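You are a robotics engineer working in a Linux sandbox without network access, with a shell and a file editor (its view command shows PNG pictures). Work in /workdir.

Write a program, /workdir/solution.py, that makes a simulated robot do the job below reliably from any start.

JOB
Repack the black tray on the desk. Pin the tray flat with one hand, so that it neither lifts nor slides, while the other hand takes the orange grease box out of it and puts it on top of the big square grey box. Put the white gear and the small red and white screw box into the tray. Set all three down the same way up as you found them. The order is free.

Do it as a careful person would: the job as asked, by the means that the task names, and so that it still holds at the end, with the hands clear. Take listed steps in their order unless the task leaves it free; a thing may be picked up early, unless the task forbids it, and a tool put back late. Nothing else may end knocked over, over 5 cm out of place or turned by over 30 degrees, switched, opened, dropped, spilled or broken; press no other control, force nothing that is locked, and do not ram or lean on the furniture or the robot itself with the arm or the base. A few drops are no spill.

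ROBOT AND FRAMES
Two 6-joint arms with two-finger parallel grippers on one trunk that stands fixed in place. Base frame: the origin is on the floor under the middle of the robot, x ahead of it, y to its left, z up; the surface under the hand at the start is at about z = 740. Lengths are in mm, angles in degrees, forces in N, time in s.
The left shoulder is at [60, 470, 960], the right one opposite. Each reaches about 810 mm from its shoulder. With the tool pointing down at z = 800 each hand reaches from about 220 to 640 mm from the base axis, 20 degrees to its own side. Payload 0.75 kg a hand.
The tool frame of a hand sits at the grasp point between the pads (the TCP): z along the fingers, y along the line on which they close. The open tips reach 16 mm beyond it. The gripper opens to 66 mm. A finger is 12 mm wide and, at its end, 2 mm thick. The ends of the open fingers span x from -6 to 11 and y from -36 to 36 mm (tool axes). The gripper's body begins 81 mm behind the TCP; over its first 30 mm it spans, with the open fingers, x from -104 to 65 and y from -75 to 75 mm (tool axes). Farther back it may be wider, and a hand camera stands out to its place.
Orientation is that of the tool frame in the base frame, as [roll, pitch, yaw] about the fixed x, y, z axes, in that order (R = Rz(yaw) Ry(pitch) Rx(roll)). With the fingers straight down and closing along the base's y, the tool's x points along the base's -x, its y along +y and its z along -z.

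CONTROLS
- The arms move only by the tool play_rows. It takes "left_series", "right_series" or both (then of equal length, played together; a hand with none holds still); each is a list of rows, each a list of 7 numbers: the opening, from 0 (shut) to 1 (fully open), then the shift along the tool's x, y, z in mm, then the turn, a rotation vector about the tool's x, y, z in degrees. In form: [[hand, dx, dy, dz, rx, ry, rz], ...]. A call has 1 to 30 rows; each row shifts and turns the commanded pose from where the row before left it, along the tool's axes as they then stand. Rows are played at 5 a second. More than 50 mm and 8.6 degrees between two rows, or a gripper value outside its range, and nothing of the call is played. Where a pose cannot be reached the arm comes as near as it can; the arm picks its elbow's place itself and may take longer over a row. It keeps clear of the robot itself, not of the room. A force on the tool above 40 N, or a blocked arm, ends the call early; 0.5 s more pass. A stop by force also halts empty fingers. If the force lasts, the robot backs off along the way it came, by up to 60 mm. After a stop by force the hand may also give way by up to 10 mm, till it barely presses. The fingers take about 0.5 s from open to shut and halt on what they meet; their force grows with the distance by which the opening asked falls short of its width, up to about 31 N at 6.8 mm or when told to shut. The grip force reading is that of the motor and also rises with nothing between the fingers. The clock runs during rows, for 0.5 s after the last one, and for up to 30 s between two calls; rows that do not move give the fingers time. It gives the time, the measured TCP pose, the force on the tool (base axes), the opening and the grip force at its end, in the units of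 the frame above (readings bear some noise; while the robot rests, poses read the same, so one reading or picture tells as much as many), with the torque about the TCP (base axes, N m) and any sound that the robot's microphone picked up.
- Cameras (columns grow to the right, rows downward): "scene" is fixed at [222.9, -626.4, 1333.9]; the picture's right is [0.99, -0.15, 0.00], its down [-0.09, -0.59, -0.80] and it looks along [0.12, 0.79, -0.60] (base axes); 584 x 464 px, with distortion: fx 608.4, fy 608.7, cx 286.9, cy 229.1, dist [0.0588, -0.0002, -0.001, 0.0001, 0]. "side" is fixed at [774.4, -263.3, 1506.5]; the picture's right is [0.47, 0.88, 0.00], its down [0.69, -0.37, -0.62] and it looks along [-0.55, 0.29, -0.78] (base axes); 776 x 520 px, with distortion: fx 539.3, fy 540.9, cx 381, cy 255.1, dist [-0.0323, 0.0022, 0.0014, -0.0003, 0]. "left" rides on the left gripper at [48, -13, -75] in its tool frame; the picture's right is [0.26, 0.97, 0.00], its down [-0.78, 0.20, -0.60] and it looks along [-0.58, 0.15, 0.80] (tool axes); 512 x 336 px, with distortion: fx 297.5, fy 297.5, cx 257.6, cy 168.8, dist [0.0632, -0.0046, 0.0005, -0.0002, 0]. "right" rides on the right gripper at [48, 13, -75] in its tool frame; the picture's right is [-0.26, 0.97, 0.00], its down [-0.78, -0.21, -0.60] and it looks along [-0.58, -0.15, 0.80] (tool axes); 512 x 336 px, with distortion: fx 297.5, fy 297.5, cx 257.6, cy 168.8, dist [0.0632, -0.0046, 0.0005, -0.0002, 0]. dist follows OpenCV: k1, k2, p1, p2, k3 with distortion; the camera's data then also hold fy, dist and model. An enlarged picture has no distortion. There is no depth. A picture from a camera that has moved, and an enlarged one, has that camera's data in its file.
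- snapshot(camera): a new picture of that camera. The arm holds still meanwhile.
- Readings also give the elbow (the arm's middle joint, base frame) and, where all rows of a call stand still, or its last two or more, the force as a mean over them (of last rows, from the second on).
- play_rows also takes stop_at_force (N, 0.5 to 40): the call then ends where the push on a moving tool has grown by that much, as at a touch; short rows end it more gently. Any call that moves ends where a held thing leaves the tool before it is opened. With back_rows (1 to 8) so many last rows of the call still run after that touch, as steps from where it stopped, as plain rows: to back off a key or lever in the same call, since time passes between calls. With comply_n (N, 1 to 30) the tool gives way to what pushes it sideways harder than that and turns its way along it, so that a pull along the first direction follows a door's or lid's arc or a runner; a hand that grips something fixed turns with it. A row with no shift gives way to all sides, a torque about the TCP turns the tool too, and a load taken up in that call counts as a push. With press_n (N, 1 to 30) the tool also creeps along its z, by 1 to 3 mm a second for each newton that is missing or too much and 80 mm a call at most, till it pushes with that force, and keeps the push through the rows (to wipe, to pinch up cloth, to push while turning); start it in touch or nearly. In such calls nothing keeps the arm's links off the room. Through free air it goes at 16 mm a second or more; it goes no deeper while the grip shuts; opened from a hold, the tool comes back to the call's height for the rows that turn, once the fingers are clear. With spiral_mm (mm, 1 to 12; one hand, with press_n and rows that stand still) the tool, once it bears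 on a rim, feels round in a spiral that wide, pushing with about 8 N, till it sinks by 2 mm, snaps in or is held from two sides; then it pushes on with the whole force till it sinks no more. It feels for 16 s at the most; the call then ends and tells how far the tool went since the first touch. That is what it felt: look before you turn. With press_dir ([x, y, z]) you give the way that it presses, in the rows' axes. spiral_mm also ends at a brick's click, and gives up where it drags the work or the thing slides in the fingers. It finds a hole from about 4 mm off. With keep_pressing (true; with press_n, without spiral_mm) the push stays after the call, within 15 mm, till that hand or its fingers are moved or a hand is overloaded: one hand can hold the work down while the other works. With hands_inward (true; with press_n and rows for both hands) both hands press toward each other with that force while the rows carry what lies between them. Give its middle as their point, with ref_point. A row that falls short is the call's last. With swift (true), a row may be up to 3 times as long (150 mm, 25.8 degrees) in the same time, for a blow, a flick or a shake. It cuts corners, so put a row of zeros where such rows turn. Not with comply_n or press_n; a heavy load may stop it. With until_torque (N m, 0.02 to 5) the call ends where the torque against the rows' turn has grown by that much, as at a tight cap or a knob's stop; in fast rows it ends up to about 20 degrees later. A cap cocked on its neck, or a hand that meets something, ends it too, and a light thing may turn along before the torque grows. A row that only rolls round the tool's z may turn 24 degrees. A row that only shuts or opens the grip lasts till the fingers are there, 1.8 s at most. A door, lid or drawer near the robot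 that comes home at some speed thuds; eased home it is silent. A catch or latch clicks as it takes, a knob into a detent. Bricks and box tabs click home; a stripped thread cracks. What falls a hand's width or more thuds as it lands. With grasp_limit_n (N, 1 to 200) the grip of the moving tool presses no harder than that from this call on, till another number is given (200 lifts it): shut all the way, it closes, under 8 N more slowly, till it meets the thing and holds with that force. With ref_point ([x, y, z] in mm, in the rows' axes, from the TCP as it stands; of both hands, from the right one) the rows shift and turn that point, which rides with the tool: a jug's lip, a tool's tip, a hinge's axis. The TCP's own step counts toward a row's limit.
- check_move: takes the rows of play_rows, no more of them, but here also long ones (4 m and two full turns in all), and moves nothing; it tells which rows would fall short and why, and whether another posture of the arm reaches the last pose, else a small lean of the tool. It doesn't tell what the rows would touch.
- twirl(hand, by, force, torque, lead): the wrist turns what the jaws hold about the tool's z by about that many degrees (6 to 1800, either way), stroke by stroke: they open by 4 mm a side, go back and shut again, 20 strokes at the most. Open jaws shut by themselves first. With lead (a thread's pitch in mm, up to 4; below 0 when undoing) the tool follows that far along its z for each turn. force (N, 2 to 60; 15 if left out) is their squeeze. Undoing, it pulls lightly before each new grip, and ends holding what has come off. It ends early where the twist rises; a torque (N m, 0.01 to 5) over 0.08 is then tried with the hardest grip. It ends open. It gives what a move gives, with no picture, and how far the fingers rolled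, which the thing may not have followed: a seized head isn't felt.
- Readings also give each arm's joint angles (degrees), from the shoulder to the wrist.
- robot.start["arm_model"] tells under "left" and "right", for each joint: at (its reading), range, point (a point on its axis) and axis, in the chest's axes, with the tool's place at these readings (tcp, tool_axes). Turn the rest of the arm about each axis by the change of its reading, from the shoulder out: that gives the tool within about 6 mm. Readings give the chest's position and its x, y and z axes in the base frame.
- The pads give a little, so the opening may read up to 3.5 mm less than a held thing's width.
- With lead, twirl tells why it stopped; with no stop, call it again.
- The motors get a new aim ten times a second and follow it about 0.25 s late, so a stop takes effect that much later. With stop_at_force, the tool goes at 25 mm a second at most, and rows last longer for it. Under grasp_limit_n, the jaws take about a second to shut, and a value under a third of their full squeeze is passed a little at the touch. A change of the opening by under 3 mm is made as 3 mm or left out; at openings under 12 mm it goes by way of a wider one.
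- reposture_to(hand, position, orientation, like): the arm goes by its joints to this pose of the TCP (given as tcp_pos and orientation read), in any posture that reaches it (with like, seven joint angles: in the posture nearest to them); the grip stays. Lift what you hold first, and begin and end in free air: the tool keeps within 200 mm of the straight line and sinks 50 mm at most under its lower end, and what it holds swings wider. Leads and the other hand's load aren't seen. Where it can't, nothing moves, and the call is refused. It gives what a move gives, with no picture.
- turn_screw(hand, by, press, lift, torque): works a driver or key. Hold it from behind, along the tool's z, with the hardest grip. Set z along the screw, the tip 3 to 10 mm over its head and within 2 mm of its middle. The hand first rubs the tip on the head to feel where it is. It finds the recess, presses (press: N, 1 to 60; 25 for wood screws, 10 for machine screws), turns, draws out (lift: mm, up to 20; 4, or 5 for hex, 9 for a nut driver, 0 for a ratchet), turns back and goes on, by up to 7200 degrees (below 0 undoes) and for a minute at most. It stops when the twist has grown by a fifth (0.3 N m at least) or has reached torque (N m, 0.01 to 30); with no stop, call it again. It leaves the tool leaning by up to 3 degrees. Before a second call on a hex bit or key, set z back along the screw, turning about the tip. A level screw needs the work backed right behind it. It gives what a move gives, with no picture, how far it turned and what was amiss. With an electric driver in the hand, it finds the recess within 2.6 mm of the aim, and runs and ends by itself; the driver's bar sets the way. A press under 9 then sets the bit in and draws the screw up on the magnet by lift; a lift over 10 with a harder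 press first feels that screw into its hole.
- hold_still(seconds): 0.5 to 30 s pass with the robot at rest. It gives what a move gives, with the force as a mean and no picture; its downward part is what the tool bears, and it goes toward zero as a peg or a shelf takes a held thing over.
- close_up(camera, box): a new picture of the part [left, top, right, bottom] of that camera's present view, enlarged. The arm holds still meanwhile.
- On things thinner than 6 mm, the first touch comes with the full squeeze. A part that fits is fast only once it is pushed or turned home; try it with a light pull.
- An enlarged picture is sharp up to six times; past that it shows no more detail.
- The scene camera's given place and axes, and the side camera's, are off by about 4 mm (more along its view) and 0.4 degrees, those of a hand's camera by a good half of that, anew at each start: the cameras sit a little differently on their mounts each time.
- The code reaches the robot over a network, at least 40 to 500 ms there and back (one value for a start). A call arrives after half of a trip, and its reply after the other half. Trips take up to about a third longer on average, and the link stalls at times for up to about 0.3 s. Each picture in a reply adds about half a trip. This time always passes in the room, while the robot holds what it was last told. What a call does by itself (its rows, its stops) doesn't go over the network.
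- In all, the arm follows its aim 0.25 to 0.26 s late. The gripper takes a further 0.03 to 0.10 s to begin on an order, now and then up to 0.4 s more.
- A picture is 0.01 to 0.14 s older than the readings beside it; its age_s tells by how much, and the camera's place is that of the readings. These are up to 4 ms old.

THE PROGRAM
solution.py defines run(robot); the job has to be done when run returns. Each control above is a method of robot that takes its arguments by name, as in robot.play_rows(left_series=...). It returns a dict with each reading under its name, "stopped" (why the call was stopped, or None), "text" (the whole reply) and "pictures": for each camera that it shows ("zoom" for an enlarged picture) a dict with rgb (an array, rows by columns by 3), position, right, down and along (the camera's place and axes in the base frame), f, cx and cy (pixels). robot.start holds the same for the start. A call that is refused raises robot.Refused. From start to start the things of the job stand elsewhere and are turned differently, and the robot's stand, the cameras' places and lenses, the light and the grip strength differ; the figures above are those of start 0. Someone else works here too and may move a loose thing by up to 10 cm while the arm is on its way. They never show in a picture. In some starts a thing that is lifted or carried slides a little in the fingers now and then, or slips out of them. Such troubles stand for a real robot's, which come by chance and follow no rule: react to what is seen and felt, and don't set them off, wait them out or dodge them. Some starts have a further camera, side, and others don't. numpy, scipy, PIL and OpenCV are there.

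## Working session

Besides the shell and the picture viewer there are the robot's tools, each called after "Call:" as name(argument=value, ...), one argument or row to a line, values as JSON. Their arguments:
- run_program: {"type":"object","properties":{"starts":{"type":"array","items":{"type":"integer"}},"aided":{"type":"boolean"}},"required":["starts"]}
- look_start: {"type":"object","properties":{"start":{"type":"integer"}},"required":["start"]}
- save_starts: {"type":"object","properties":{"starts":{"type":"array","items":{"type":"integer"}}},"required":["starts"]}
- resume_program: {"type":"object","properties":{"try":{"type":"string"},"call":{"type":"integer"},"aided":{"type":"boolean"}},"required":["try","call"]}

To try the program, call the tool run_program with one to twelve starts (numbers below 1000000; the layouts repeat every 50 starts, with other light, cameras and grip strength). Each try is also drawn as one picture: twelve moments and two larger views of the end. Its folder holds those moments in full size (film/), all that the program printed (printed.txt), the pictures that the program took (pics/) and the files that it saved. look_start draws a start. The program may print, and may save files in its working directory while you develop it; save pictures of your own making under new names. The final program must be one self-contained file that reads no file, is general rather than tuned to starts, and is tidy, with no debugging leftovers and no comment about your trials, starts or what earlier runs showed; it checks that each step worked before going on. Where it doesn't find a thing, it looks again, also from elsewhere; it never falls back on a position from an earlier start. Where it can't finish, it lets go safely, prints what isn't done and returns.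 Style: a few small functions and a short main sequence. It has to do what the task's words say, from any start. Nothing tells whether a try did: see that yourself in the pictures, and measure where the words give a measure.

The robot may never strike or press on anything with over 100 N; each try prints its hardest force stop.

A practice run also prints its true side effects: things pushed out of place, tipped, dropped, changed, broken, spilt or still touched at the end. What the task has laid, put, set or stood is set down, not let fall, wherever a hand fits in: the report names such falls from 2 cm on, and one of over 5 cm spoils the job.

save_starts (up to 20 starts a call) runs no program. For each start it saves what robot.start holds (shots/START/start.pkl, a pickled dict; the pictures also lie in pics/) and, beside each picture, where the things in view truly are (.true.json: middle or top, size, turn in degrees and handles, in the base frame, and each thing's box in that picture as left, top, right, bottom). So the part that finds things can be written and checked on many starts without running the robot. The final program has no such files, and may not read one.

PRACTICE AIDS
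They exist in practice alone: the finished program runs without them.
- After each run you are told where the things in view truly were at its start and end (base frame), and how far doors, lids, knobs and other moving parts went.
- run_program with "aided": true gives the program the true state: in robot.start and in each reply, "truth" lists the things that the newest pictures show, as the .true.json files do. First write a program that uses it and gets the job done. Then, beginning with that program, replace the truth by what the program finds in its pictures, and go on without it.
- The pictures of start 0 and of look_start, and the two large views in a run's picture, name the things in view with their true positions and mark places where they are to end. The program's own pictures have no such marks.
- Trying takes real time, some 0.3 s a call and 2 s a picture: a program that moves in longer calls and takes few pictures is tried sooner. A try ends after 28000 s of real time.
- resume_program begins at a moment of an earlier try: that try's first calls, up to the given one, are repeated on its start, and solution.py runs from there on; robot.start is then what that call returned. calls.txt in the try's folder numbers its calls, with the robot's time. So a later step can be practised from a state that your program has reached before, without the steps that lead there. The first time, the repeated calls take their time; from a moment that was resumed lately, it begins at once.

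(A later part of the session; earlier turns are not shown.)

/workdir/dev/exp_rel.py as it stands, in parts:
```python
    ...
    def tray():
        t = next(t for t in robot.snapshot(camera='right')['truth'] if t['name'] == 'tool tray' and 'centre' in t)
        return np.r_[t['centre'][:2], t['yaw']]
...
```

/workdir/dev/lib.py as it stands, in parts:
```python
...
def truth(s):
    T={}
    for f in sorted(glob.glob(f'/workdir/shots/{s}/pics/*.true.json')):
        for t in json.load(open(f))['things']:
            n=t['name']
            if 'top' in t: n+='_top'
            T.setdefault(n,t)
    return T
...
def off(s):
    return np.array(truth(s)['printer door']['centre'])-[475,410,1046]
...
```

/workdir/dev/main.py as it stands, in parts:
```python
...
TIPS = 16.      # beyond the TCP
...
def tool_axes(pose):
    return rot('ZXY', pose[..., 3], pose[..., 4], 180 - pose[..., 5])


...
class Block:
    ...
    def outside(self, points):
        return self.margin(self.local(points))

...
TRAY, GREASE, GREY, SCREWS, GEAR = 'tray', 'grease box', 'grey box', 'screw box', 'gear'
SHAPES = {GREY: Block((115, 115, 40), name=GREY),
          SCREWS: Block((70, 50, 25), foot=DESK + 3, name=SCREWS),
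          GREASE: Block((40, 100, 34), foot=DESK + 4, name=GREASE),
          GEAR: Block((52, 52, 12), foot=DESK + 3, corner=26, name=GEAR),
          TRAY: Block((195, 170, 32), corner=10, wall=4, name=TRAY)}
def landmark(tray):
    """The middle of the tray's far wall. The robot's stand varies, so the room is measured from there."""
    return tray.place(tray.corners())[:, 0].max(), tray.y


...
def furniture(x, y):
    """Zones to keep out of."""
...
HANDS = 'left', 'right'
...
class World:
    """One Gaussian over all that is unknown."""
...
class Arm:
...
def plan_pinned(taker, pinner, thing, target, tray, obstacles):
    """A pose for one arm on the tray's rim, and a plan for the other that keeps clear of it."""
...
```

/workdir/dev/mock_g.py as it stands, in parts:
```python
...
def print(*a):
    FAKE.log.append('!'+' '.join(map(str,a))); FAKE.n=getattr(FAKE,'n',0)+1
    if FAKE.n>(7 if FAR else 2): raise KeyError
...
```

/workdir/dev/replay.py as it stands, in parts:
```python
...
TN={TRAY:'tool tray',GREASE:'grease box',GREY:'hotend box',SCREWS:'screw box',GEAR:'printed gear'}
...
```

```bash
cd /workdir; for s in 449 438 444; do echo == $s; grep -n "plan_pinned" runs/030_start$s/log.txt | head -2; awk '/plan_pinned/{f=1} f{print} /TRAY unpinned/{if(f)exit}' runs/030_start$s/log.txt | cut -c1-200 | grep -v "see#" | head -60; done
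```

```text
== 449
28: 15    38 plan_pinned 3.9 pin [402 32 780 46 -26 56] grasp [474 55 779 0 0 14] land [309 180 815 -37 0 14]
 15    38 plan_pinned 3.9 pin [402 32 780 46 -26 56] grasp [474 55 779 0 0 14] land [309 180 815 -37 0 14]
 16    44 grip r 0 -> 0.0 force 23.4
 17    48   move r [402 32 825 46 -26 56] off [-0.5 1.5 1.2 0.1 -0.7 0.3] F [2 3 4] w 0.0  e93
 18    49   move r [402 32 810 46 -26 56] off [2.0 -0.4 1.7 -0.2 -0.0 0.1] F [-7 -11 8] w 0.0  e93
 19    50   move r [402 32 796 46 -26 56] off [-0.8 1.3 -0.0 -0.0 0.2 -0.0] F [-5 -12 8] w 0.0  e92
 20    50 TRAY hover [490.0, 117.0, 756.0] -90.0 [740.0, 772.0] None [400.8 33.6 795.8 46.3 -25.5 56.3] [-5 -12 8] pic 20
 21    53 press {'right_mean force': [0.36, -1.58, 7.93], 'right_still pressing with': 8}
 22    55 press {'right_mean force': [1.17, -0.12, 13.76], 'right_still pressing with': 8}
 22    55 press_down [399.9 34.5 786.6 45.2 -25.2 59.1] F [1 -0 14]
 23    55 TRAY pinned [490.0, 117.0, 756.0] -90.0 [740.0, 772.0] 8 [399.9 34.5 786.6 45.2 -25.2 59.1] [1 -0 14] pic 23
 24    57 grip l 50.0 -> 49.9 force 0.1
 25    62   move l [474 55 834 0 0 14] off [-0.2 -0.9 -10.5 0.0 0.7 -1.0] F [-18 22 0] w 49.9  e57
 27    64   move l [474 55 812 0 0 14] off [-0.8 -0.3 -0.9 -0.0 0.3 0.1] F [13 -14 1] w 49.9  e59
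 29    66   move l [474 55 800 0 0 14] off [-0.3 0.4 1.5 0.2 -0.1 -0.0] F [1 -2 5] w 49.9  e60
 30    67   move l [474 55 792 0 0 14] off [-1.2 1.9 -3.5 -0.1 0.6 -0.4] F [-14 15 4] w 49.9 P e60
 31    69   move l [474 55 779 0 0 14] off [-0.4 1.2 -0.0 -0.1 0.4 -0.2] F [-6 7 8] w 49.9 P e60
 32    70 grip l 0 -> 38.0 force 33.1
 33    73   move l [474 55 824 0 0 14] off [-1.3 0.3 -4.7 -0.7 0.3 -0.6] F [-2 3 -10] w 38.0  e59
 34    73 TRAY taken [490.0, 118.0, 756.0] -90.0 [740.0, 772.0] 8 [399.7 34.8 786.5 45.2 -25.4 59.3] [1 -2 15] pic 34
 35    78   move l [309 180 831 -37 0 14] off [1.1 -1.7 6.0 0.3 -0.2 1.2] F [10 -13 -5] w 38.0  e123
 37    80   move l [307 184 834 -36 0 13] off [-0.1 0.1 1.3 -0.1 0.1 0.4] F [1 -2 4] w 38.0  e124
 38    81   move l [307 184 828 -36 0 13] off [-0.8 1.3 -3.1 -0.3 0.0 -0.6] F [1 -3 7] w 38.0 P e124
 39    82   move l [307 184 817 -36 0 13] off [0.0 0.5 -0.1 -0.0 0.1 -0.4] F [0 -1 12] w 38.0 P e124
 40    84   move l [307 184 810 -36 0 13] off [1.7 -0.8 6.2 0.2 0.1 0.3] F [-0 2 25] w 38.0 P e124
 41    85   move l [309 184 816 -36 1 14] off [0.2 -0.5 0.1 0.0 0.0 0.2] F [-2 3 13] w 38.0  e124
 42    87 grip l 50 -> 49.9 force 0.0
 43    90   move l [310 183 866 -36 1 14] off [-1.9 -0.8 -1.2 -0.7 -0.6 -0.6] F [-2 1 -11] w 49.9  e121
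 44    90 TRAY set [490.0, 118.0, 756.0] -90.0 [740.0, 772.0] 8 [399.6 35.4 786.4 45.2 -25.3 59.5] [2 -0 15] pic 44
 45    90 transfer grease box risk 3.9 done
 46    92   move r [412 54 831 45 -25 59] off [-6.7 -10.0 -27.2 1.5 0.1 -3.2] F [-1 -0 -9] w 0.0  e89
 47    93   move r [412 54 831 45 -25 59] off [1.5 -0.2 0.6 0.1 -0.1 -0.4] F [3 6 -8] w 0.0  e87
 48    93 TRAY unpinned [490.0, 118.0, 756.0] -90.0 [740.0, 772.0] None [413.4 53.9 832.0 45.2 -25.5 59.1] [3 6 -8] pic 48
== 438
23: 12    25 plan_pinned 4.6 pin [412 74 782 70 0 60] grasp [476 107 779 -180 -0 -7] land [315 135 815 -179 0 -7]
 12    25 plan_pinned 4.6 pin [412 74 782 70 0 60] grasp [476 107 779 -180 -0 -7] land [315 135 815 -179 0 -7]
 13    30 grip r 0 -> 0.0 force 23.3
 14    33   move r [412 74 827 70 0 60] off [-0.2 0.1 0.4 -0.1 -0.0 -0.2] F [3 2 3] w 0.0  e86
 15    34   move r [412 74 812 70 0 60] off [1.6 0.2 2.2 -0.2 -0.1 0.5] F [-9 -11 8] w 0.0  e85
 16    36   move r [412 74 798 70 0 60] off [-0.4 0.7 -0.1 0.1 -0.2 0.1] F [-6 -11 8] w 0.0  e85
 17    36 TRAY hover [490.0, 167.0, 756.0] -90.0 [740.0, 772.0] None [411.5 75.0 797.6 69.8 -0.2 60.1] [-6 -11 8] pic 17
 18    38 press {'right_mean force': [-1.06, 0.09, 6.85], 'right_still pressing with': 8}
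 19    40 press {'right_mean force': [1.82, 7.55, 10.88], 'right_still pressing with': 8}
 19    40 press_down [411.7 75.8 789.9 70.3 -1.1 63.5] F [2 7 12]
 20    40 TRAY pinned [490.0, 167.0, 756.0] -90.0 [740.0, 772.0] 8 [411.7 75.8 789.9 70.3 -1.1 63.5] [2 7 12] pic 20
 21    42 grip l 50.00000000000001 -> 50.2 force 0.1
 22    47   move l [476 107 834 -180 -0 -7] off [-1.6 -0.3 -9.7 0.2 -1.0 0.8] F [-15 15 2] w 50.2  e66
 24    49   move l [476 107 812 -180 -0 -7] off [1.4 -0.3 0.9 -0.4 0.2 0.0] F [4 -4 5] w 50.2  e66
 26    51   move l [477 107 800 -180 -0 -7] off [-1.7 0.0 -3.1 0.1 -0.5 0.2] F [-2 2 5] w 50.2  e67
 27    52   move l [477 107 788 -180 -0 -7] off [1.3 0.4 1.7 0.1 0.2 -0.0] F [-0 -0 5] w 50.2 P e67
 28    53   move l [477 107 781 -180 -0 -7] off [1.6 0.3 2.3 0.0 0.3 -0.0] F [5 -4 5] w 50.2 P e67
 29    54   move l [477 107 779 -180 -0 -7] off [1.4 0.3 2.3 0.0 0.3 -0.0] F [3 -4 4] w 50.2 P e67
 30    56 grip l 0 -> 37.0 force 30.0
 31    58   move l [477 107 824 -180 -0 -7] off [-0.4 0.1 1.5 -0.1 0.7 0.2] F [-2 3 -10] w 37.0  e66
 32    58 TRAY taken [490.0, 166.0, 756.0] -90.0 [740.0, 772.0] 8 [413.6 73.9 789.6 70.1 -1.1 63.7] [-2 1 13] pic 32
 33    63   move l [315 135 831 -179 0 -7] off [3.3 0.1 1.9 -0.0 0.2 -0.8] F [10 -13 -4] w 37.0  e106
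 35    65   move l [310 131 828 -180 -2 -9] off [-0.6 0.7 -0.9 -0.1 -0.5 0.3] F [-8 14 1] w 37.0  e105
 36    67   move l [310 131 819 -180 -2 -9] off [0.1 0.2 0.4 0.1 0.0 0.0] F [1 -4 6] w 37.0 P e106
 37    68   move l [310 131 811 -180 -2 -9] off [1.1 -0.8 6.0 -0.0 0.3 -0.3] F [2 -2 15] w 37.0 P e106
 38    69   move l [312 130 817 -180 -1 -9] off [0.3 -0.5 -0.2 -0.0 0.2 -0.1] F [6 -9 8] w 37.0  e106
 39    71 grip l 50 -> 50.2 force 0.0
 40    74   move l [312 129 867 -180 -1 -9] off [-1.5 -1.3 3.0 -0.1 0.3 -0.2] F [-2 2 -10] w 50.2  e103
 41    74 TRAY set [490.0, 165.0, 756.0] -89.0 [740.0, 772.0] 8 [414.1 73.5 789.8 70.1 -1.1 63.7] [-2 2 14] pic 41
 42    74 transfer grease box risk 4.6 done
 43    76   move r [427 93 835 70 -1 64] off [-2.2 -12.6 -30.7 -0.7 0.7 -3.8] F [-0 -1 -7] w 0.0  e81
 44    77   move r [427 93 835 70 -1 64] off [3.3 -0.9 0.1 -0.0 -0.0 -0.2] F [-1 -3 -7] w 0.0  e79
 45    77 TRAY unpinned [490.0, 164.0, 756.0] -89.0 [740.0, 772.0] None [430.0 91.8 834.8 70.0 -1.1 63.5] [-1 -3 -7] pic 45
== 444
23: 11    28 plan_pinned 3.9 pin [388 42 784 3 23 46] grasp [461 69 778 4 0 7] land [293 185 815 -18 0 7]
 11    28 plan_pinned 3.9 pin [388 42 784 3 23 46] grasp [461 69 778 4 0 7] land [293 185 815 -18 0 7]
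 12    34 grip r 0 -> 0.0 force 16.3
 13    39   move r [388 42 829 3 23 46] off [0.8 -1.5 1.8 0.3 -0.3 0.5] F [-0 -2 5] w 0.0  e83
 14    40   move r [388 42 814 3 23 46] off [0.0 1.6 1.2 0.2 0.3 0.4] F [-5 -14 5] w 0.0  e82
 15    42   move r [388 42 800 3 23 46] off [0.6 -0.0 2.0 -0.4 0.3 -0.4] F [-6 -11 6] w 0.0  e82
 16    42 TRAY hover [478.0, 125.0, 756.0] -87.0 [740.0, 772.0] None [388.7 41.5 802.2 2.4 22.8 45.5] [-6 -11 6] pic 16
 17    44 press {'right_mean force': [-0.76, 0.51, 5.42], 'right_still pressing with': 8}
 18    47 press {'right_mean force': [1.37, 3.57, 11.11], 'right_still pressing with': 8}
 18    47 press_down [390.7 39.9 788.0 3.2 24.6 47.4] F [0 1 14]
 19    47 TRAY pinned [478.0, 125.0, 756.0] -87.0 [740.0, 772.0] 8 [390.7 39.9 788.0 3.2 24.6 47.4] [0 1 14] pic 19
 20    49 grip l 50.0 -> 50.0 force 0.1
 21    55   move l [461 69 833 4 0 7] off [-0.5 -1.1 -9.5 0.0 0.8 -0.8] F [-10 11 2] w 50.0  e58
 23    57   move l [462 69 811 3 0 7] off [1.5 1.7 0.4 -0.1 0.6 -0.1] F [3 -5 5] w 50.0  e59
 25    58   move l [462 69 799 3 0 7] off [-0.3 -0.4 0.1 0.0 -0.1 -0.0] F [5 -5 5] w 50.0  e61
 26    60   move l [462 69 790 3 0 7] off [0.2 -0.2 -0.7 -0.0 -0.5 0.1] F [3 -5 5] w 50.0 P e62
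 27    61   move l [462 69 781 3 0 7] off [0.7 -0.6 -0.4 -0.0 -0.6 0.1] F [-12 14 5] w 50.0 P e62
 28    63 grip l 0 -> 38.3 force 20.9
 29    65   move l [462 69 823 3 0 7] off [-2.1 0.8 -3.9 -0.3 -0.4 -0.3] F [-2 3 -9] w 38.3  e61
 30    65 TRAY taken [478.0, 125.0, 756.0] -87.0 [740.0, 772.0] 8 [390.9 39.8 787.8 3.0 24.6 47.4] [0 0 14] pic 30
 31    70   move l [293 185 831 -18 0 7] off [2.8 -1.7 6.1 0.0 -0.3 0.7] F [10 -12 -5] w 38.3  e120
 33    72   move l [284 189 834 -18 0 7] off [-0.0 0.4 0.7 0.6 -0.1 0.2] F [9 -12 -5] w 38.3  e122
 34    74   move l [284 189 827 -18 0 7] off [-2.2 1.2 -3.3 -0.1 0.4 -0.5] F [0 -2 6] w 38.3 P e122
 35    76   move l [284 189 817 -18 0 7] off [-1.2 0.9 0.3 -0.0 0.3 -0.5] F [-3 0 13] w 38.3 P e122
 36    77   move l [284 189 810 -18 0 7] off [0.2 -0.5 6.1 -0.2 -0.0 0.1] F [-4 5 26] w 38.3 P e123
 37    78   move l [284 188 816 -19 0 7] off [0.4 -0.2 0.2 -0.0 -0.1 0.1] F [-1 -1 14] w 38.3  e123
 38    80 grip l 50 -> 50.3 force 0.1
 39    82   move l [284 190 863 -19 1 7] off [-0.3 0.0 3.0 -0.0 -0.5 -0.1] F [-2 0 -11] w 50.3  e120
 40    82 TRAY set [478.0, 125.0, 756.0] -87.0 [740.0, 772.0] 8 [390.8 39.8 787.9 3.2 24.6 47.5] [2 2 12] pic 40
 41    82 transfer grease box risk 3.9 done
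 42    84   move r [403 59 833 3 25 48] off [-3.1 -8.8 -23.1 -1.1 -1.9 -2.2] F [-1 -2 -8] w 0.0  e78
 43    86   move r [403 59 833 3 25 48] off [0.1 -0.4 0.7 0.2 -0.4 0.4] F [2 3 -8] w 0.0  e77
 44    86 TRAY unpinned [478.0, 125.0, 756.0] -87.0 [740.0, 772.0] None [402.9 58.5 833.6 3.4 24.2 47.9] [2 3 -8] pic 44
```

```bash
cd /workdir; for r in 030_start449 030_start444 027_start226 023_start214 023_start243 030_start442; do echo == $r; tac runs/$r/log.txt | awk '/transfer gear/{if(!f)f=1} f{print} /grip l 0 /{if(f)exit}' | tac | cut -c1-190 | sed 's/(.*)//'; done
```

```text
== 030_start449
 86   159 grip l 0 -> 48.1 force 33.0
 87   161   move l [370 -112 807 -70 -0 28] off [-2.2 0.7 -4.9 -0.1 -0.3 -0.3] F [-2 3 -10] w 48.1  e54
 88   165   move l [491 77 806 -60 0 28] off [-0.9 -2.7 2.0 -0.0 -0.6 0.5] F [17 -15 -7] w 48.1  e82
 89   165 see#32 left gear 0 NO   TILTED [791.0, 814.0]
 90   168   move l [491 77 775 -60 0 28] off [-0.3 1.5 1.4 0.2 -0.4 0.1] F [-9 7 7] w 48.1  e83
 91   170   move l [491 77 768 -60 0 28] off [1.4 -1.5 1.6 -0.2 0.3 -0.1] F [-13 12 6] w 48.1 P e82
 92   171   move l [491 77 760 -60 0 28] off [1.3 -1.7 1.4 -0.0 0.2 -0.1] F [3 -3 5] w 48.1 P e82
 93   173   move l [491 77 753 -60 0 28] off [2.6 -2.5 7.6 0.1 0.3 0.5] F [-2 2 12] w 48.1 P e82
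 94   174   move l [494 75 760 -60 0 28] off [0.5 -0.2 0.1 0.2 -0.0 0.2] F [-14 10 6] w 48.1  e82
 95   176 grip l 60 -> 60.3 force 0.1
 96   178   move l [496 75 810 -59 0 29] off [0.4 0.1 -2.1 -0.1 0.1 -0.3] F [-2 3 -10] w 60.3  e81
 97   178 see#33 left gear 40 OK  at [493 68 744 -1] j [-0.9 0.3 -0.0 2.4 1.8 -0.7 3.0 1.0 1.4] err [-4.7 3.4 0.4 4.2]
 97   178 transfer gear risk 2.2 done
== 030_start444
 92   178 grip l 0 -> 47.3 force 21.2
 93   181   move l [318 -140 806 -57 -0 35] off [-0.5 0.6 -0.6 -0.0 -0.0 0.0] F [9 -27 -8] w 47.3  e61
 94   186   move l [506 90 806 -42 0 35] off [-1.0 -2.8 -1.0 0.0 -1.4 0.5] F [15 -14 -8] w 47.3  e89
 95   186 see#42 left gear 0 NO   TILTED [790.0, 812.0]
 96   189   move l [506 90 773 -42 0 35] off [0.6 -0.1 1.2 -0.0 0.3 -0.3] F [-12 10 6] w 47.3  e89
 97   190   move l [506 90 766 -42 0 35] off [-0.7 0.8 0.1 -0.2 0.0 0.3] F [3 -4 5] w 47.3 P e90
 98   192   move l [506 90 757 -42 0 35] off [-0.0 0.1 1.3 -0.1 -0.1 0.3] F [-12 11 7] w 47.3 P e89
 99   193   move l [506 90 749 -42 0 35] off [2.6 -2.3 8.6 0.1 -0.1 1.2] F [-13 11 11] w 47.3 P e89
100   195   move l [508 88 758 -42 -0 36] off [0.2 -0.3 0.1 0.0 -0.1 0.1] F [-5 6 4] w 47.3  e89
101   196 grip l 60 -> 60.2 force 0.0
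102   199   move l [509 88 808 -42 -0 36] off [-2.3 0.3 -1.3 -0.4 0.1 -0.4] F [8 -6 -9] w 60.2  e89
103   199 see#43 left gear 40 OK  at [516 81 744 19] j [0.0 0.3 -0.1 0.1 0.9 3.8 0.6 2.7 -0.8] err [-2.7 7.2 0.1 3.7]
103   199 transfer gear risk 2.8 done
== 027_start226
112   208 grip l 0 -> 48.5 force 27.4
113   210   move l [286 -27 807 -45 0 7] off [-1.7 -1.6 0.3 -0.0 -0.2 0.2] F [-0 2 -9] w 48.5  e70
114   214   move l [491 78 806 -60 0 7] off [0.2 0.0 -0.6 0.3 -0.7 0.1] F [-20 19 1] w 48.5  e55
115   214 see#33 left gear 0 OK  at [491 76 792 -59][-2 0] j [-1.2 -0.2 0.4 5.5 -0.4 -1.7 3.4 3.2 0.9] err [-0.8 -2.2 2.2 3.5] TILTED [790.0, 812.0]
116   218   move l [491 78 773 -59 2 7] off [-1.1 -0.4 0.0 -0.2 0.1 -0.1] F [2 -1 5] w 48.5  e57
117   219   move l [491 78 764 -59 2 7] off [1.2 -1.1 0.1 0.3 -0.3 0.2] F [-8 8 4] w 48.5 P e57
118   221   move l [491 78 755 -59 2 7] off [1.8 -0.9 4.7 0.0 0.1 0.5] F [9 -7 12] w 48.5 P e57
119   222   move l [491 78 750 -59 2 7] off [2.4 -1.5 9.2 0.0 0.2 0.9] F [4 -3 14] w 48.5 P e57
120   224   move l [493 76 760 -59 2 8] off [0.1 -0.2 -0.1 -0.0 -0.0 -0.0] F [-1 1 7] w 48.5  e57
121   225 grip l 60 -> 59.4 force 0.1
122   227   move l [495 77 810 -59 2 8] off [-1.9 0.1 -3.5 -0.2 0.0 -0.3] F [-1 1 -8] w 59.6  e57
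123   227 see#34 left gear 40 OK  at [492 73 744 -59] j [-1.2 -0.1 0.4 5.4 -0.3 -1.7 3.2 3.1 1.0] err [-0.9 -1.7 -0.0 3.7]
123   227 transfer gear risk 2.2 done
== 023_start214
137   268 grip l 0 -> 48.7 force 24.2
138   271   move l [293 -16 807 -120 0 14] off [-0.7 -0.3 -1.0 0.1 -0.1 0.1] F [0 0 -9] w 48.7  e75
139   276   move l [478 76 806 -60 0 14] off [0.7 -1.4 1.3 0.1 -0.4 0.4] F [-11 10 4] w 48.7  e69
140   276 see#52 left gear 0 OK  at [479 72 793 0][1 -1] j [-0.6 0.1 0.0 1.2 0.2 1.1 -1.1 -0.4 1.5] err [-2.2 1.4 1.9 4.0] TILTED [791.0, 813.0]
141   278   move l [480 77 775 -61 -2 15] off [-1.7 2.0 -3.1 -0.1 -0.3 -0.9] F [-4 3 4] w 48.7  e69
142   279   move l [480 77 763 -61 -2 15] off [-0.4 -0.2 0.9 -0.0 -0.1 -0.2] F [-3 2 6] w 48.7 P e69
143   281   move l [480 77 754 -61 -2 15] off [0.9 -1.6 7.2 -0.1 0.0 0.4] F [-4 3 10] w 48.7 P e70
144   282   move l [480 75 762 -61 -2 16] off [0.4 -0.3 -0.1 0.0 0.1 0.1] F [8 -6 7] w 48.7  e69
145   283 grip l 60 -> 59.4 force 0.1
146   286   move l [480 74 812 -61 -2 16] off [1.2 0.8 -1.7 0.2 0.2 -0.2] F [0 -1 -9] w 59.7  e69
147   286 see#53 left gear 40 OK  at [483 73 745 -1] j [-0.6 0.2 0.0 1.2 0.3 1.1 -1.3 -0.6 1.3] err [-2.5 1.4 0.6 3.3]
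147   286 transfer gear risk 1.7 done
== 023_start243
137   292 grip l 0 -> 48.6 force 22.2
138   295   move l [332 -72 807 -79 0 21] off [-0.5 1.6 -1.4 0.3 0.2 -0.1] F [1 0 -9] w 48.6  e67
139   299   move l [500 76 806 -60 0 21] off [-1.6 -2.1 -2.6 -0.0 -1.2 -0.0] F [-10 8 3] w 48.6  e72
140   299 see#43 left gear 0 OK  at [499 70 788 30][1 1] j [-0.8 -0.1 0.1 2.5 2.3 -0.4 5.3 0.2 0.6] err [-2
141   303   move l [500 75 775 -60 -1 22] off [-1.7 3.2 1.7 0.1 0.4 0.0] F [2 -3 5] w 48.6  e75
142   305   move l [500 75 768 -60 -1 22] off [0.8 -0.9 0.7 -0.2 -0.1 0.1] F [-14 10 5] w 48.5 P e73
143   307   move l [500 75 760 -60 -1 22] off [1.0 -1.3 2.6 -0.1 -0.2 0.1] F [-4 4 10] w 48.5 P e73
144   308   move l [500 75 753 -60 -1 22] off [2.9 -2.8 8.6 0.0 0.1 0.7] F [-1 2 12] w 48.5 P e73
145   309   move l [503 73 762 -60 -1 23] off [0.2 -0.2 0.2 -0.1 -0.0 -0.2] F [-6 6 8] w 48.5  e73
146   311 grip l 60 -> 59.5 force 0.0
147   314   move l [503 71 812 -60 -1 22] off [0.4 -1.1 -2.1 -0.3 -0.2 -0.2] F [0 0 -9] w 59.5  e71
148   314 see#44 left gear 40 OK  at [507 69 745 30] j [-0.8 -0.1 0.1 2.4 2.3 -0.4 5.0 -0.3 0.3] err [-3.0 1.1 0.7 4.3]
148   314 transfer gear risk 2.1 done
== 030_start442
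116   212 grip l 0 -> 48.0 force 31.9
117   214   move l [291 -22 807 -61 -0 7] off [0.8 -1.4 0.1 -0.2 0.1 0.4] F [-2 3 -8] w 48.0  e73
118   219   move l [482 79 806 -75 0 7] off [-2.2 -1.4 -0.4 -0.0 -0.6 0.6] F [-18 16 3] w 47.8  e60
119   219 see#44 left gear 0 OK  at [481 73 790 14][-3 0] j [1.2 0.2 -0.2 -4.7 1.8 -0.8 1.8 -1.2 -0.7] err [-1.6 5.5 3.5 4.1] TILTED [787.0, 811.0]
120   222   move l [481 81 775 -74 -0 5] off [-1.6 -0.1 -0.3 -0.3 -0.3 -0.2] F [0 0 5] w 47.8  e58
121   223   move l [481 81 765 -74 -0 5] off [0.9 1.0 0.1 0.3 0.2 -0.0] F [-3 3 5] w 47.8 P e58
122   224   move l [481 81 756 -74 -0 5] off [2.4 -0.7 4.6 0.4 0.3 0.2] F [-19 17 8] w 47.8 P e57
123   226   move l [481 81 752 -74 -0 5] off [3.6 -1.9 8.3 0.4 0.6 0.8] F [16 -11 13] w 47.8 P e57
124   227   move l [484 79 760 -74 0 6] off [-0.1 -0.2 0.4 0.0 -0.1 -0.1] F [-21 17 6] w 47.8  e57
125   228 grip l 60 -> 59.7 force 0.1
126   231   move l [485 78 810 -74 0 6] off [0.3 0.2 2.2 0.6 -0.0 -0.1] F [6 -5 -8] w 59.9  e56
127   231 see#45 left gear 40 OK  at [486 75 744 15] j [1.2 0.3 -0.2 -4.7 1.8 -0.8 1.6 -1.2 -0.8] err [-1.4 6.0 -0.0 4.2]
127   231 transfer gear risk 1.9 done
```

```bash
cd /workdir; for r in 027_start236 030_start436; do echo == $r; awk '/plan_pinned/{f=1} f{print} /TRAY pinned/{if(f)exit}' runs/$r/log.txt | cut -c1-200 | grep -v "see#" | head -20; grep "see#.*right tray\|see#.*right grease" runs/$r/log.txt | head -5 | sed 's/(.*)//'; done; for r in runs/02[37]_* runs/030_*; do echo -n "${r#runs/} "; grep -m1 plan_pinned $r/log.txt | sed 's/.*pin \(\[[^]]*\]\).*/\1/' | tr '\n' ' '; grep -m1 "TRAY hover" $r/log.txt | cut -d' ' -f6-12 | tr '\n' ' '; grep -m1 "press_down" $r/log.txt | sed 's/.*press_down//' | tr '\n' ' '; grep -m1 "TRAY pinned" $r/log.txt | sed 's/.*TRAY pinned//'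 | cut -c1-30; done
```

```text
== 027_start236
 11    29 plan_pinned 4.7 pin [457 28 781 18 49 41] grasp [524 60 779 0 0 21] land [316 106 815 17 0 21]
 12    34 grip r 0 -> 0.0 force 18.9
 13    38   move r [457 28 826 18 49 41] off [-1.9 1.3 -0.7 -0.3 -0.0 -0.4] F [2 3 3] w 0.0  e89
 14    39   move r [457 28 811 18 49 41] off [0.7 0.6 0.3 0.4 0.1 0.4] F [-9 -12 8] w 0.0  e89
 15    40   move r [457 28 797 18 49 41] off [0.9 -0.7 0.7 0.2 0.0 0.3] F [-8 -11 7] w 0.0  e88
 16    40 TRAY hover [540.0, 117.0, 756.0] -90.0 [740.0, 772.0] None [457.4 27.6 798.1 18.1 48.6 41.2] [-8 -11 7] pic 16
 17    43 press {'right_mean force': [-0.82, -1.31, 5.87], 'right_still pressing with': 8}
 18    46 press {'right_mean force': [-1.13, 0.15, 13.21], 'right_still pressing with': 8}
 19    48 press {'right_mean force': [-1.87, -0.6, 14.66], 'right_still pressing with': 8}
 19    48 press_down [452.6 24.9 775.0 20.1 49.1 43.4] F [-1 1 12]
 20    48 TRAY pinned [546.0, 118.0, 756.0] -88.0 [740.0, 772.0] 8 [452.6 24.9 775.0 20.1 49.1 43.4] [-1 1 12] pic 20
  9    26 see#9 right grease box 130 OK  at [526 60 744 270] j [0.1 -0.5 -0.3 1.7 -0.5 -0.6 -3.3 -0.3 2.4] err [-4.4 5.5 -0.2 0.4]
  9    26 see#10 right tray 45 OK  at [539 123 740 88] j [-0.1 -0.4 -0.2 2.2 -1.4 -0.2 -4.2 -1.6 1.4] err [-1.4 5.5 -0.5 -1.6]
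 11    29 see#11 right grease box 45 OK  at [528 60 744 270] j [-0.2 -0.3 -0.0 2.3 -1.9 -0.8 -4.4 -1.1 1.0] err [-2.2 5.1 0.1 0.1]
 11    29 see#12 right tray 45 OK  at [538 122 739 89] j [-0.3 -0.3 0.0 2.4 -2.0 -0.7 -4.7 -0.9 1.4] err [-1.5 5.1 -0.5 -1.2]
== 030_start436
 10    27 plan_pinned 5.2 pin [456 28 782 19 49 41] grasp [520 59 779 -0 0 21] land [315 106 815 17 0 21]
 11    32 grip r 0 -> 0.0 force 24.0
 12    36   move r [456 28 827 19 49 41] off [1.4 1.1 -0.5 -0.2 -0.1 -0.3] F [2 2 3] w 0.0  e88
 13    37   move r [456 28 812 19 49 41] off [-0.8 -1.0 0.7 -0.2 -0.1 -0.1] F [3 3 4] w 0.0  e89
 14    39   move r [456 28 798 19 49 41] off [1.2 1.1 0.5 0.0 0.3 0.4] F [-7 -8 7] w 0.0  e88
 15    39 TRAY hover [540.0, 117.0, 756.0] -90.0 [740.0, 772.0] None [457.2 29.0 798.3 19.3 48.9 41.3] [-7 -8 7] pic 15
 16    42 press {'right_mean force': [-0.61, 0.2, 6.47], 'right_still pressing with': 8}
 17    45 press {'right_mean force': [2.72, 3.74, 11.34], 'right_still pressing with': 8}
 18    47 press {'right_mean force': [2.14, 2.36, 13.38], 'right_still pressing with': 8}
 18    47 press_down [457.9 27.8 785.0 22.2 51.0 45.2] F [2 3 14]
 19    47 TRAY pinned [539.0, 117.0, 756.0] -90.0 [740.0, 772.0] 8 [457.9 27.8 785.0 22.2 51.0 45.2] [2 3 14] pic 19
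  8    24 see#8 right grease box 130 OK  at [521 57 744 270] j [0.2 -0.3 -0.1 2.1 -0.3 -0.8 -3.9 -0.0 1.4] err [-8.6 2.4 -0.3 0.2]
  8    24 see#9 right tray 45 OK  at [536 123 740 90] j [0.2 -0.2 -0.0 2.2 -1.9 0.2 -5.7 -1.3 -0.5] err [-4.3 6.4 -0.2 -0.3]
 10    27 see#10 right grease box 45 OK  at [524 59 744 270] j [0.1 -0.2 0.0 2.3 -2.1 -0.3 -5.9 -1.2 -0.3] err [-5.7 4.3 -0.2 -0.2]
 10    27 see#11 right tray 45 OK  at [536 124 740 90] j [-0.0 -0.2 0.1 2.4 -2.2 -0.5 -6.2 -0.9 0.3] err [-4.3 6.5 -0.2 0.1]
 43   105 see#34 right grease box 130 OK  at [523 60 744 270][-1 1] j [-0.1 -0.1 0.1 2.7 -2.1 -0.6 -6.7 -0.7 0.5] err [-6.9 4.1 0.1 -0.3]
023_start206 [417 20 784 202 -42 -31] 41 TRAY hover [490.0, 117.0, 756.0] -90.0  [417.8 18.5 780.5 204.7 -43.6 -34.3] F [4 5 13]  [490.0, 118.0, 756.0] -90.0 [
023_start208 [409 27 783 40 0 60] 33 TRAY hover [490.0, 117.0, 756.0] -90.0  [410.6 28.2 784.9 39.4 0.7 63.2] F [1 0 15]  [492.0, 119.0, 756.0] -90.0 [
023_start210 [405 32 780 46 -26 56] 36 TRAY hover [490.0, 117.0, 756.0] -90.0  [404.3 32.1 779.9 45.1 -25.5 60.1] F [3 5 11]  [490.0, 117.0, 756.0] -90.0 [
023_start214 [411 31 784 -102 42 -31] 39 TRAY hover [490.0, 117.0, 756.0] -90.0  [410.9 30.2 781.3 -104.5 42.4 -34.6] F [0 -1 14]  [491.0, 118.0, 756.0] -90.0 [
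023_start216 [550 19 784 -81 42 -31] 38 TRAY hover [490.0, 117.0, 756.0] -90.0  [549.6 20.2 780.8 -83.7 45.0 -34.7] F [0 -2 12]  [490.0, 118.0, 756.0] -90.0 [
023_start221 [404 81 784 -7 42 31] 34 TRAY hover [490.0, 167.0, 756.0] -90.0  [401.2 80.9 786.5 -6.5 44.3 32.1] F [3 2 12]  [490.0, 168.0, 756.0] -90.0 [
023_start224 [402 76 781 15 26 56] 38 TRAY hover [490.0, 167.0, 756.0] -90.0  [404.2 75.2 785.2 15.9 27.4 59.1] F [2 4 14]  [490.0, 167.0, 756.0] -90.0 [
023_start226 [405 30 782 4 26 56] 34 TRAY hover [490.0, 117.0, 756.0] -90.0  [409.0 30.6 792.0 4.6 27.2 57.6] F [-1 1 12]  [490.0, 117.0, 756.0] -90.0 [
023_start230 [384 41 782 38 -0 60] 57 TRAY hover [472.0, 125.0, 756.0] -93.0  [387.2 40.4 780.7 37.3 0.6 62.9] F [-0 1 15]  [473.0, 125.0, 756.0] -93.0 [
023_start243 [409 34 780 30 0 60] 36 TRAY hover [490.0, 117.0, 756.0] -90.0  [409.8 34.3 781.9 30.4 0.8 62.9] F [-0 1 14]  [491.0, 118.0, 756.0] -90.0 [
023_start245 [412 95 779 159 -49 -41] 37 TRAY hover [490.0, 117.0, 756.0] -90.0  [410.9 95.8 779.8 160.1 -51.6 -42.1] F [2 5 12]  [490.0, 117.0, 756.0] -90.0 [
023_start246 [411 28 782 56 -26 56] 58 TRAY hover [490.0, 117.0, 756.0] -90.0  [413.5 26.9 780.3 54.3 -26.3 59.3] F [-2 0 14]  [491.0, 118.0, 756.0] -90.0 [
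027_start226 [406 30 782 4 26 56] 41 TRAY hover [490.0, 117.0, 756.0] -90.0  [407.5 28.5 788.7 5.0 27.9 58.5] F [6 6 14]  [489.0, 117.0, 756.0] -90.0 [
027_start236 [457 28 781 18 49 41] 40 TRAY hover [540.0, 117.0, 756.0] -90.0  [452.6 24.9 775.0 20.1 49.1 43.4] F [-1 1 12]  [546.0, 118.0, 756.0] -88.0 [
027_start238 [417 72 781 54 26 56] 41 TRAY hover [490.0, 167.0, 756.0] -90.0  [417.6 71.5 787.6 56.0 25.8 60.2] F [0 6 14]  [490.0, 167.0, 756.0] -90.0 [
027_start240 [458 27 782 56 -26 56] 38 TRAY hover [540.0, 117.0, 756.0] -90.0  [457.2 27.8 789.4 54.7 -26.0 59.7] F [1 -1 12]  [541.0, 117.0, 756.0] -90.0 [
027_start241 [463 21 782 19 49 41] 36 TRAY hover [540.0, 117.0, 756.0] -90.0  [463.5 17.2 782.4 21.2 50.6 45.0] F [3 3 13]  [540.0, 118.0, 756.0] -90.0 [
027_start242 [414 26 785 203 -42 -31] 64 TRAY hover [490.0, 117.0, 756.0] -90.0  [411.9 24.6 778.5 205.1 -43.3 -34.2] F [2 5 11]  [491.0, 118.0, 756.0] -90.0 [
027_start244 [400 34 784 3 23 46] 40 TRAY hover [478.0, 125.0, 756.0] -87.0  [398.4 30.2 788.6 3.6 23.6 47.1] F [1 2 13]  [476.0, 125.0, 756.0] -88.0 [
027_start248 [402 32 782 20 -0 60] 39 TRAY hover [490.0, 117.0, 756.0] -90.0  [402.9 31.3 784.3 19.8 1.7 62.3] F [1 -1 15]  [490.0, 118.0, 756.0] -90.0 [
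027_start249 [408 27 782 40 0 60] 40 TRAY hover [490.0, 117.0, 756.0] -90.0  [407.3 26.2 781.9 39.9 1.1 63.0] F [2 1 14]  [490.0, 118.0, 756.0] -90.0 [
027_start322 [407 25 780 46 -26 56] 39 TRAY hover [490.0, 117.0, 756.0] -90.0  [409.3 26.7 788.9 44.3 -25.5 59.4] F [-0 1 14]  [491.0, 117.0, 756.0] -90.0 [
027_start329 [409 85 780 14 26 56] 35 TRAY hover [490.0, 167.0, 756.0] -90.0  [409.0 87.3 791.4 14.3 27.3 58.6] F [2 2 14]  [491.0, 169.0, 756.0] -90.0 [
027_start335 [406 25 782 57 -26 56] 39 TRAY hover [490.0, 117.0, 756.0] -90.0  [406.3 26.8 785.1 54.9 -25.7 59.8] F [-1 -2 16]  [491.0, 118.0, 756.0] -90.0 [
030_start436 [456 28 782 19 49 41] 39 TRAY hover [540.0, 117.0, 756.0] -90.0  [457.9 27.8 785.0 22.2 51.0 45.2] F [2 3 14]  [539.0, 117.0, 756.0] -90.0 [
030_start438 [412 74 782 70 0 60] 36 TRAY hover [490.0, 167.0, 756.0] -90.0  [411.7 75.8 789.9 70.3 -1.1 63.5] F [2 7 12]  [490.0, 167.0, 756.0] -90.0 [
030_start442 [560 26 784 -62 42 -31] 41 TRAY hover [490.0, 117.0, 756.0] -90.0  [556.1 24.2 781.0 -63.1 45.1 -32.5] F [8 6 11]  [491.0, 118.0, 756.0] -90.0 [
030_start444 [388 42 784 3 23 46] 42 TRAY hover [478.0, 125.0, 756.0] -87.0  [390.7 39.9 788.0 3.2 24.6 47.4] F [0 1 14]  [478.0, 125.0, 756.0] -87.0 [
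030_start449 [402 32 780 46 -26 56] 50 TRAY hover [490.0, 117.0, 756.0] -90.0  [399.9 34.5 786.6 45.2 -25.2 59.1] F [1 -0 14]  [490.0, 117.0, 756.0] -90.0 [
```

```bash
cd /workdir/dev; cat t_feas.py | head -50; ls; nproc; cat ed.py
```

```text
exec(open('/workdir/dev/replay.py').read())
import lib
from multiprocessing import Pool
TR=[lib.truth(s) for s in range(50)]; OF=[lib.off(s) for s in range(50)]
def one(a):
    m,seed=a; g=np.random.default_rng(seed); s=seed%50; o=OF[s]; w=World()
    T={k:replace(SHAPES[k],x=TR[s][n]['centre'][0],y=TR[s][n]['centre'][1],yaw=TR[s][n]['yaw']) for k,n in TN.items()}
    real=furniture(625+o[0],117+o[1]); ruler=Block((28,270,7),580+o[0],-55+o[1],740,-86); anchor=landmark(T[TRAY]); room=furniture(*anchor)
    if m!=GREASE: T[GREASE]=replace(T[GREASE],x=T[GREY].x,y=T[GREY].y,foot=780,yaw=T[GREY].yaw+45)
    if m==GEAR: T[SCREWS]=replace(T[SCREWS],x=T[TRAY].x-7,y=T[TRAY].y+28,yaw=30,foot=744)
    for _ in range(9999):
        an,r=g.uniform(0,6.3),g.uniform(40,100); t=T[m]; t=replace(t,x=t.x+r*np.cos(an),y=t.y+r*np.sin(an),yaw=t.yaw+g.uniform(-8,8))
        c=t.place(grid(np.linspace(-.5,.5,15),np.linspace(-.5,.5,15),0)*t.size); c=c[t.outside(c)<.1]
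        gaps={u.name or 'room':u.outside(c).min() for u in sorted([u for u in T.values() if u.name not in(m,GREASE)]+real[2:]+[ruler],key=lambda u:-u.outside(c).min()) if u.foot<760}
        if m==GREASE: gaps={'wall':-T[TRAY].outside(c).max()-4}
        if min(gaps.values())>2 and c[:,0].min()>267+o[0]: break
    T[m]=t
    class R: start={**{h+'_gripper_width':66 for h in HANDS},**{h+'_tcp_pos':[300,0,1000] for h in HANDS},**{h+'_orientation':[180,0,180] for h in HANDS}}
    arms=[Arm(R,w,h) for h in HANDS]; obs=room+[u for u in T.values() if u.name!=m]
    if m==GREASE: r=plan_pinned(*arms,t,T[GREY],T[TRAY],obs).risk
    else:
        r=plan([arms[1]],t,relay(*anchor),obs).risk
        if r>6: r=min(r,plan(arms,t,T[TRAY],obs).risk)
    return r,f'{m} seed {seed} risk {r:.1f} at {t.x-625-o[0]:.0f} {t.y-117-o[1]:.0f} {t.yaw:.0f} '+str({k:round(v) for k,v in gaps.items() if v<25})
if __name__=='__main__':
  for m,n in zip((SCREWS,GEAR,GREASE),map(int,sys.argv[1:])):
    R=Pool(2).map(one,[(m,k) for k in range(n)]); r=np.array([x[0] for x in R])
    if n: print(m,'blocked',np.mean(r>=BLOCKED),'over 8',np.mean(r>8)); [print('  ',x[1]) for x in R if x[0]>(9 if m!=GREASE else 11.9)]
build.sh
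cal.pkl
cat.pkl
catz.py
cols.py
e1.py
e2.py
e3.py
ed.py
exp1.py
exp2.py
exp3.py
exp4.py
exp5.py
exp_fr.py
exp_rel.py
feas.py
final_v1.py
final_v2.py
fr.py
grease.pkl
grip.py
hooks.py
hotend.pkl
kin.py
lg.sh
lib.py
main.py
mkset.py
mock.out
mock.py
mock1.out
mock2.out
mock_g.py
odd.png
p
p_old1
p_old2
p_old3
p_old4
p_old5
p_old6
pinpics.py
printed.pkl
replay.py
room.py
screw.pkl
set.pkl
sh2.py
sheet.py
sheet0.png
sheet1.png
sheet2.png
sheet3.png
smoke.py
summ.py
t13.py
t5.py
t6.py
t7.py
t8.py
t9.py
t_acc.py
t_acc2.py
t_acc3.py
t_acc4.py
t_cal.py
t_cal2.py
t_cat.py
t_cat2.py
t_cat3.py
t_cat4.py
t_cat5.py
t_coarse.py
t_dbg.py
t_feas.py
t_fit.py
t_fr.py
t_hov.py
t_lay.py
t_map.py
t_mv.py
t_p2.py
t_pin.py
t_pin2.py
t_plan.py
t_room.py
t_seq.py
t_seq2.py
t_st.py
t_start.py
t_top.py
t_tray.py
t_two.py
t_two2.py
t_vis.py
t_wire.py
tool.pkl
tops.py
trayhist.py
v.png
v12.png
v2.png
vis.py
vis_ncc.py
2
def sub(f,a,b):
    f='/workdir/dev/'+f; s=open(f).read(); assert a in s,(f,a); open(f,'w').write(s.replace(a,b))
def between(f,a,b,new):
    f='/workdir/dev/'+f; s=open(f).read(); i=s.index(a); j=s.index(b,i) if b else len(s); open(f,'w').write(s[:i]+new+s[j:])
A,B,C,D,J='p/a_geo.py','p/b_vis.py','p/c_arm.py','p/d_plan.py','p/e_job.py'
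```

```bash
cd /workdir/dev; cp -r p p_old7; head -12 replay.py; cat > t_pin3.py <<'E'
exec(open('/workdir/dev/replay.py').read())
import lib
from multiprocessing import Pool
TR=[lib.truth(s) for s in range(50)]; OF=[lib.off(s) for s in range(50)]
_pins=pins
def one(a):
    global pins
    s,k=a; w=World()
    T={k_:replace(SHAPES[k_],x=TR[s][n]['centre'][0],y=TR[s][n]['centre'][1],yaw=TR[s][n]['yaw']) for k_,n in TN.items()}
    room=furniture(*landmark(T[TRAY]))
    class R: start={**{h+'_gripper_width':66 for h in HANDS},**{h+'_tcp_pos':[300,0,1000] for h in HANDS},**{h+'_orientation':[180,0,180] for h in HANDS}}
    arms=[Arm(R,w,h) for h in HANDS]; obs=room+[u for u in T.values() if u.name!=GREASE]; tray=T[TRAY]
    def tipm(p): return tray.outside(p[...,:3]+TIPS*tool_axes(p)[...,2])
    def P(arm,tray):
        p,r=_pins(arm,tray); m=tipm(p)
        return p,r+k*np.exp((m+10)/3)
    pins=P
    o=plan_pinned(*arms,T[GREASE],T[GREY],tray,obs); m=tipm(o.pin)
    return m,o.risk-6*np.exp(m/8)-k*np.exp((m+10)/3)
if __name__=='__main__':
    K=[0,1.5,4]
    R=np.array(Pool(2).map(one,[(s,k) for s in range(50) for k in K])).reshape(50,len(K),2)
    for s in range(50):
        if R[s,0,0]>-14: print(s,' | '.join('%.0f %.1f'%tuple(r) for r in R[s]))
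    print(R.mean(0))
E
export OMP_NUM_THREADS=1 OPENBLAS_NUM_THREADS=1; time python t_pin3.py
```

```text
"""Helpers to rebuild views from runs."""
exec(open('/workdir/dev/main.py').read())
import pickle,glob,sys,time
cv2.setNumThreads(1); np.set_printoptions(suppress=True,precision=1,linewidth=200)
TN={TRAY:'tool tray',GREASE:'grease box',GREY:'hotend box',SCREWS:'screw box',GEAR:'printed gear'}
recognise.dbg=[]
def views_of(prefix): return pickle.load(open(glob.glob(f'/workdir/runs/{prefix}*')[0]+'/views.pkl','rb'))
def rebuild(d,camera=None):
    w=World()
    if len(d['world'][0])==len(w.mean): w.mean,w.cov,w.known=deepcopy(d['world'])
    class R: start={**{h+'_gripper_width':66 for h in HANDS},**{h+'_tcp_pos':[300,0,1000] for h in HANDS},**{h+'_orientation':[180,0,180] for h in HANDS}}
    arms=[Arm(R,w,h) for h in HANDS]
1 -12 4.0 | -14 4.5 | -14 4.5
2 -12 2.9 | -19 3.8 | -19 3.8
3 -12 3.1 | -12 3.1 | -14 3.8
4 -14 3.1 | -14 3.1 | -19 4.4
6 -12 3.0 | -12 3.0 | -14 3.8
7 -12 3.0 | -12 3.0 | -14 3.8
9 -14 5.3 | -19 5.8 | -19 5.3
11 -14 3.1 | -19 3.5 | -19 3.9
12 -12 3.3 | -14 3.7 | -14 3.9
14 -12 3.0 | -12 3.0 | -14 3.8
15 -14 3.0 | -19 3.6 | -19 3.6
16 -12 3.0 | -12 3.0 | -14 3.8
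17 -12 3.7 | -14 3.8 | -14 3.8
18 -12 4.1 | -19 5.3 | -19 5.3
19 -12 2.9 | -19 3.7 | -19 3.8
20 -12 3.1 | -14 3.8 | -14 3.8
21 -12 3.1 | -14 3.4 | -19 4.6
22 -14 3.1 | -19 3.6 | -19 3.7
23 -12 3.1 | -19 4.0 | -19 4.1
24 -12 3.0 | -14 3.5 | -14 3.6
25 -12 4.0 | -19 5.3 | -19 5.3
28 -12 2.4 | -14 2.9 | -19 4.0
29 -14 3.3 | -14 3.2 | -19 4.2
30 -12 2.5 | -14 3.0 | -14 3.0
31 -12 3.3 | -12 3.3 | -14 3.9
32 -12 4.1 | -19 5.3 | -19 5.3
34 -12 4.1 | -19 5.3 | -19 5.3
35 -14 3.1 | -19 3.6 | -19 3.7
36 -12 4.0 | -14 4.4 | -14 4.4
37 -12 4.2 | -14 4.8 | -14 4.8
38 -12 3.0 | -12 3.0 | -14 4.2
40 -12 3.5 | -14 3.8 | -14 3.7
41 -12 4.2 | -14 4.7 | -14 4.7
42 -12 3.0 | -12 3.0 | -14 3.8
43 -14 3.0 | -19 3.6 | -14 3.0
45 -12 3.2 | -19 4.2 | -19 4.1
46 -12 2.7 | -19 4.1 | -19 3.5
48 -12 3.0 | -12 3.0 | -14 3.8
49 -12 2.7 | -14 3.0 | -19 3.5
[[-14.6   3.7]
 [-16.9   4.1]
 [-17.7   4.3]]
real	4m57.762s
user	9m6.546s
sys	0m9.162s
```

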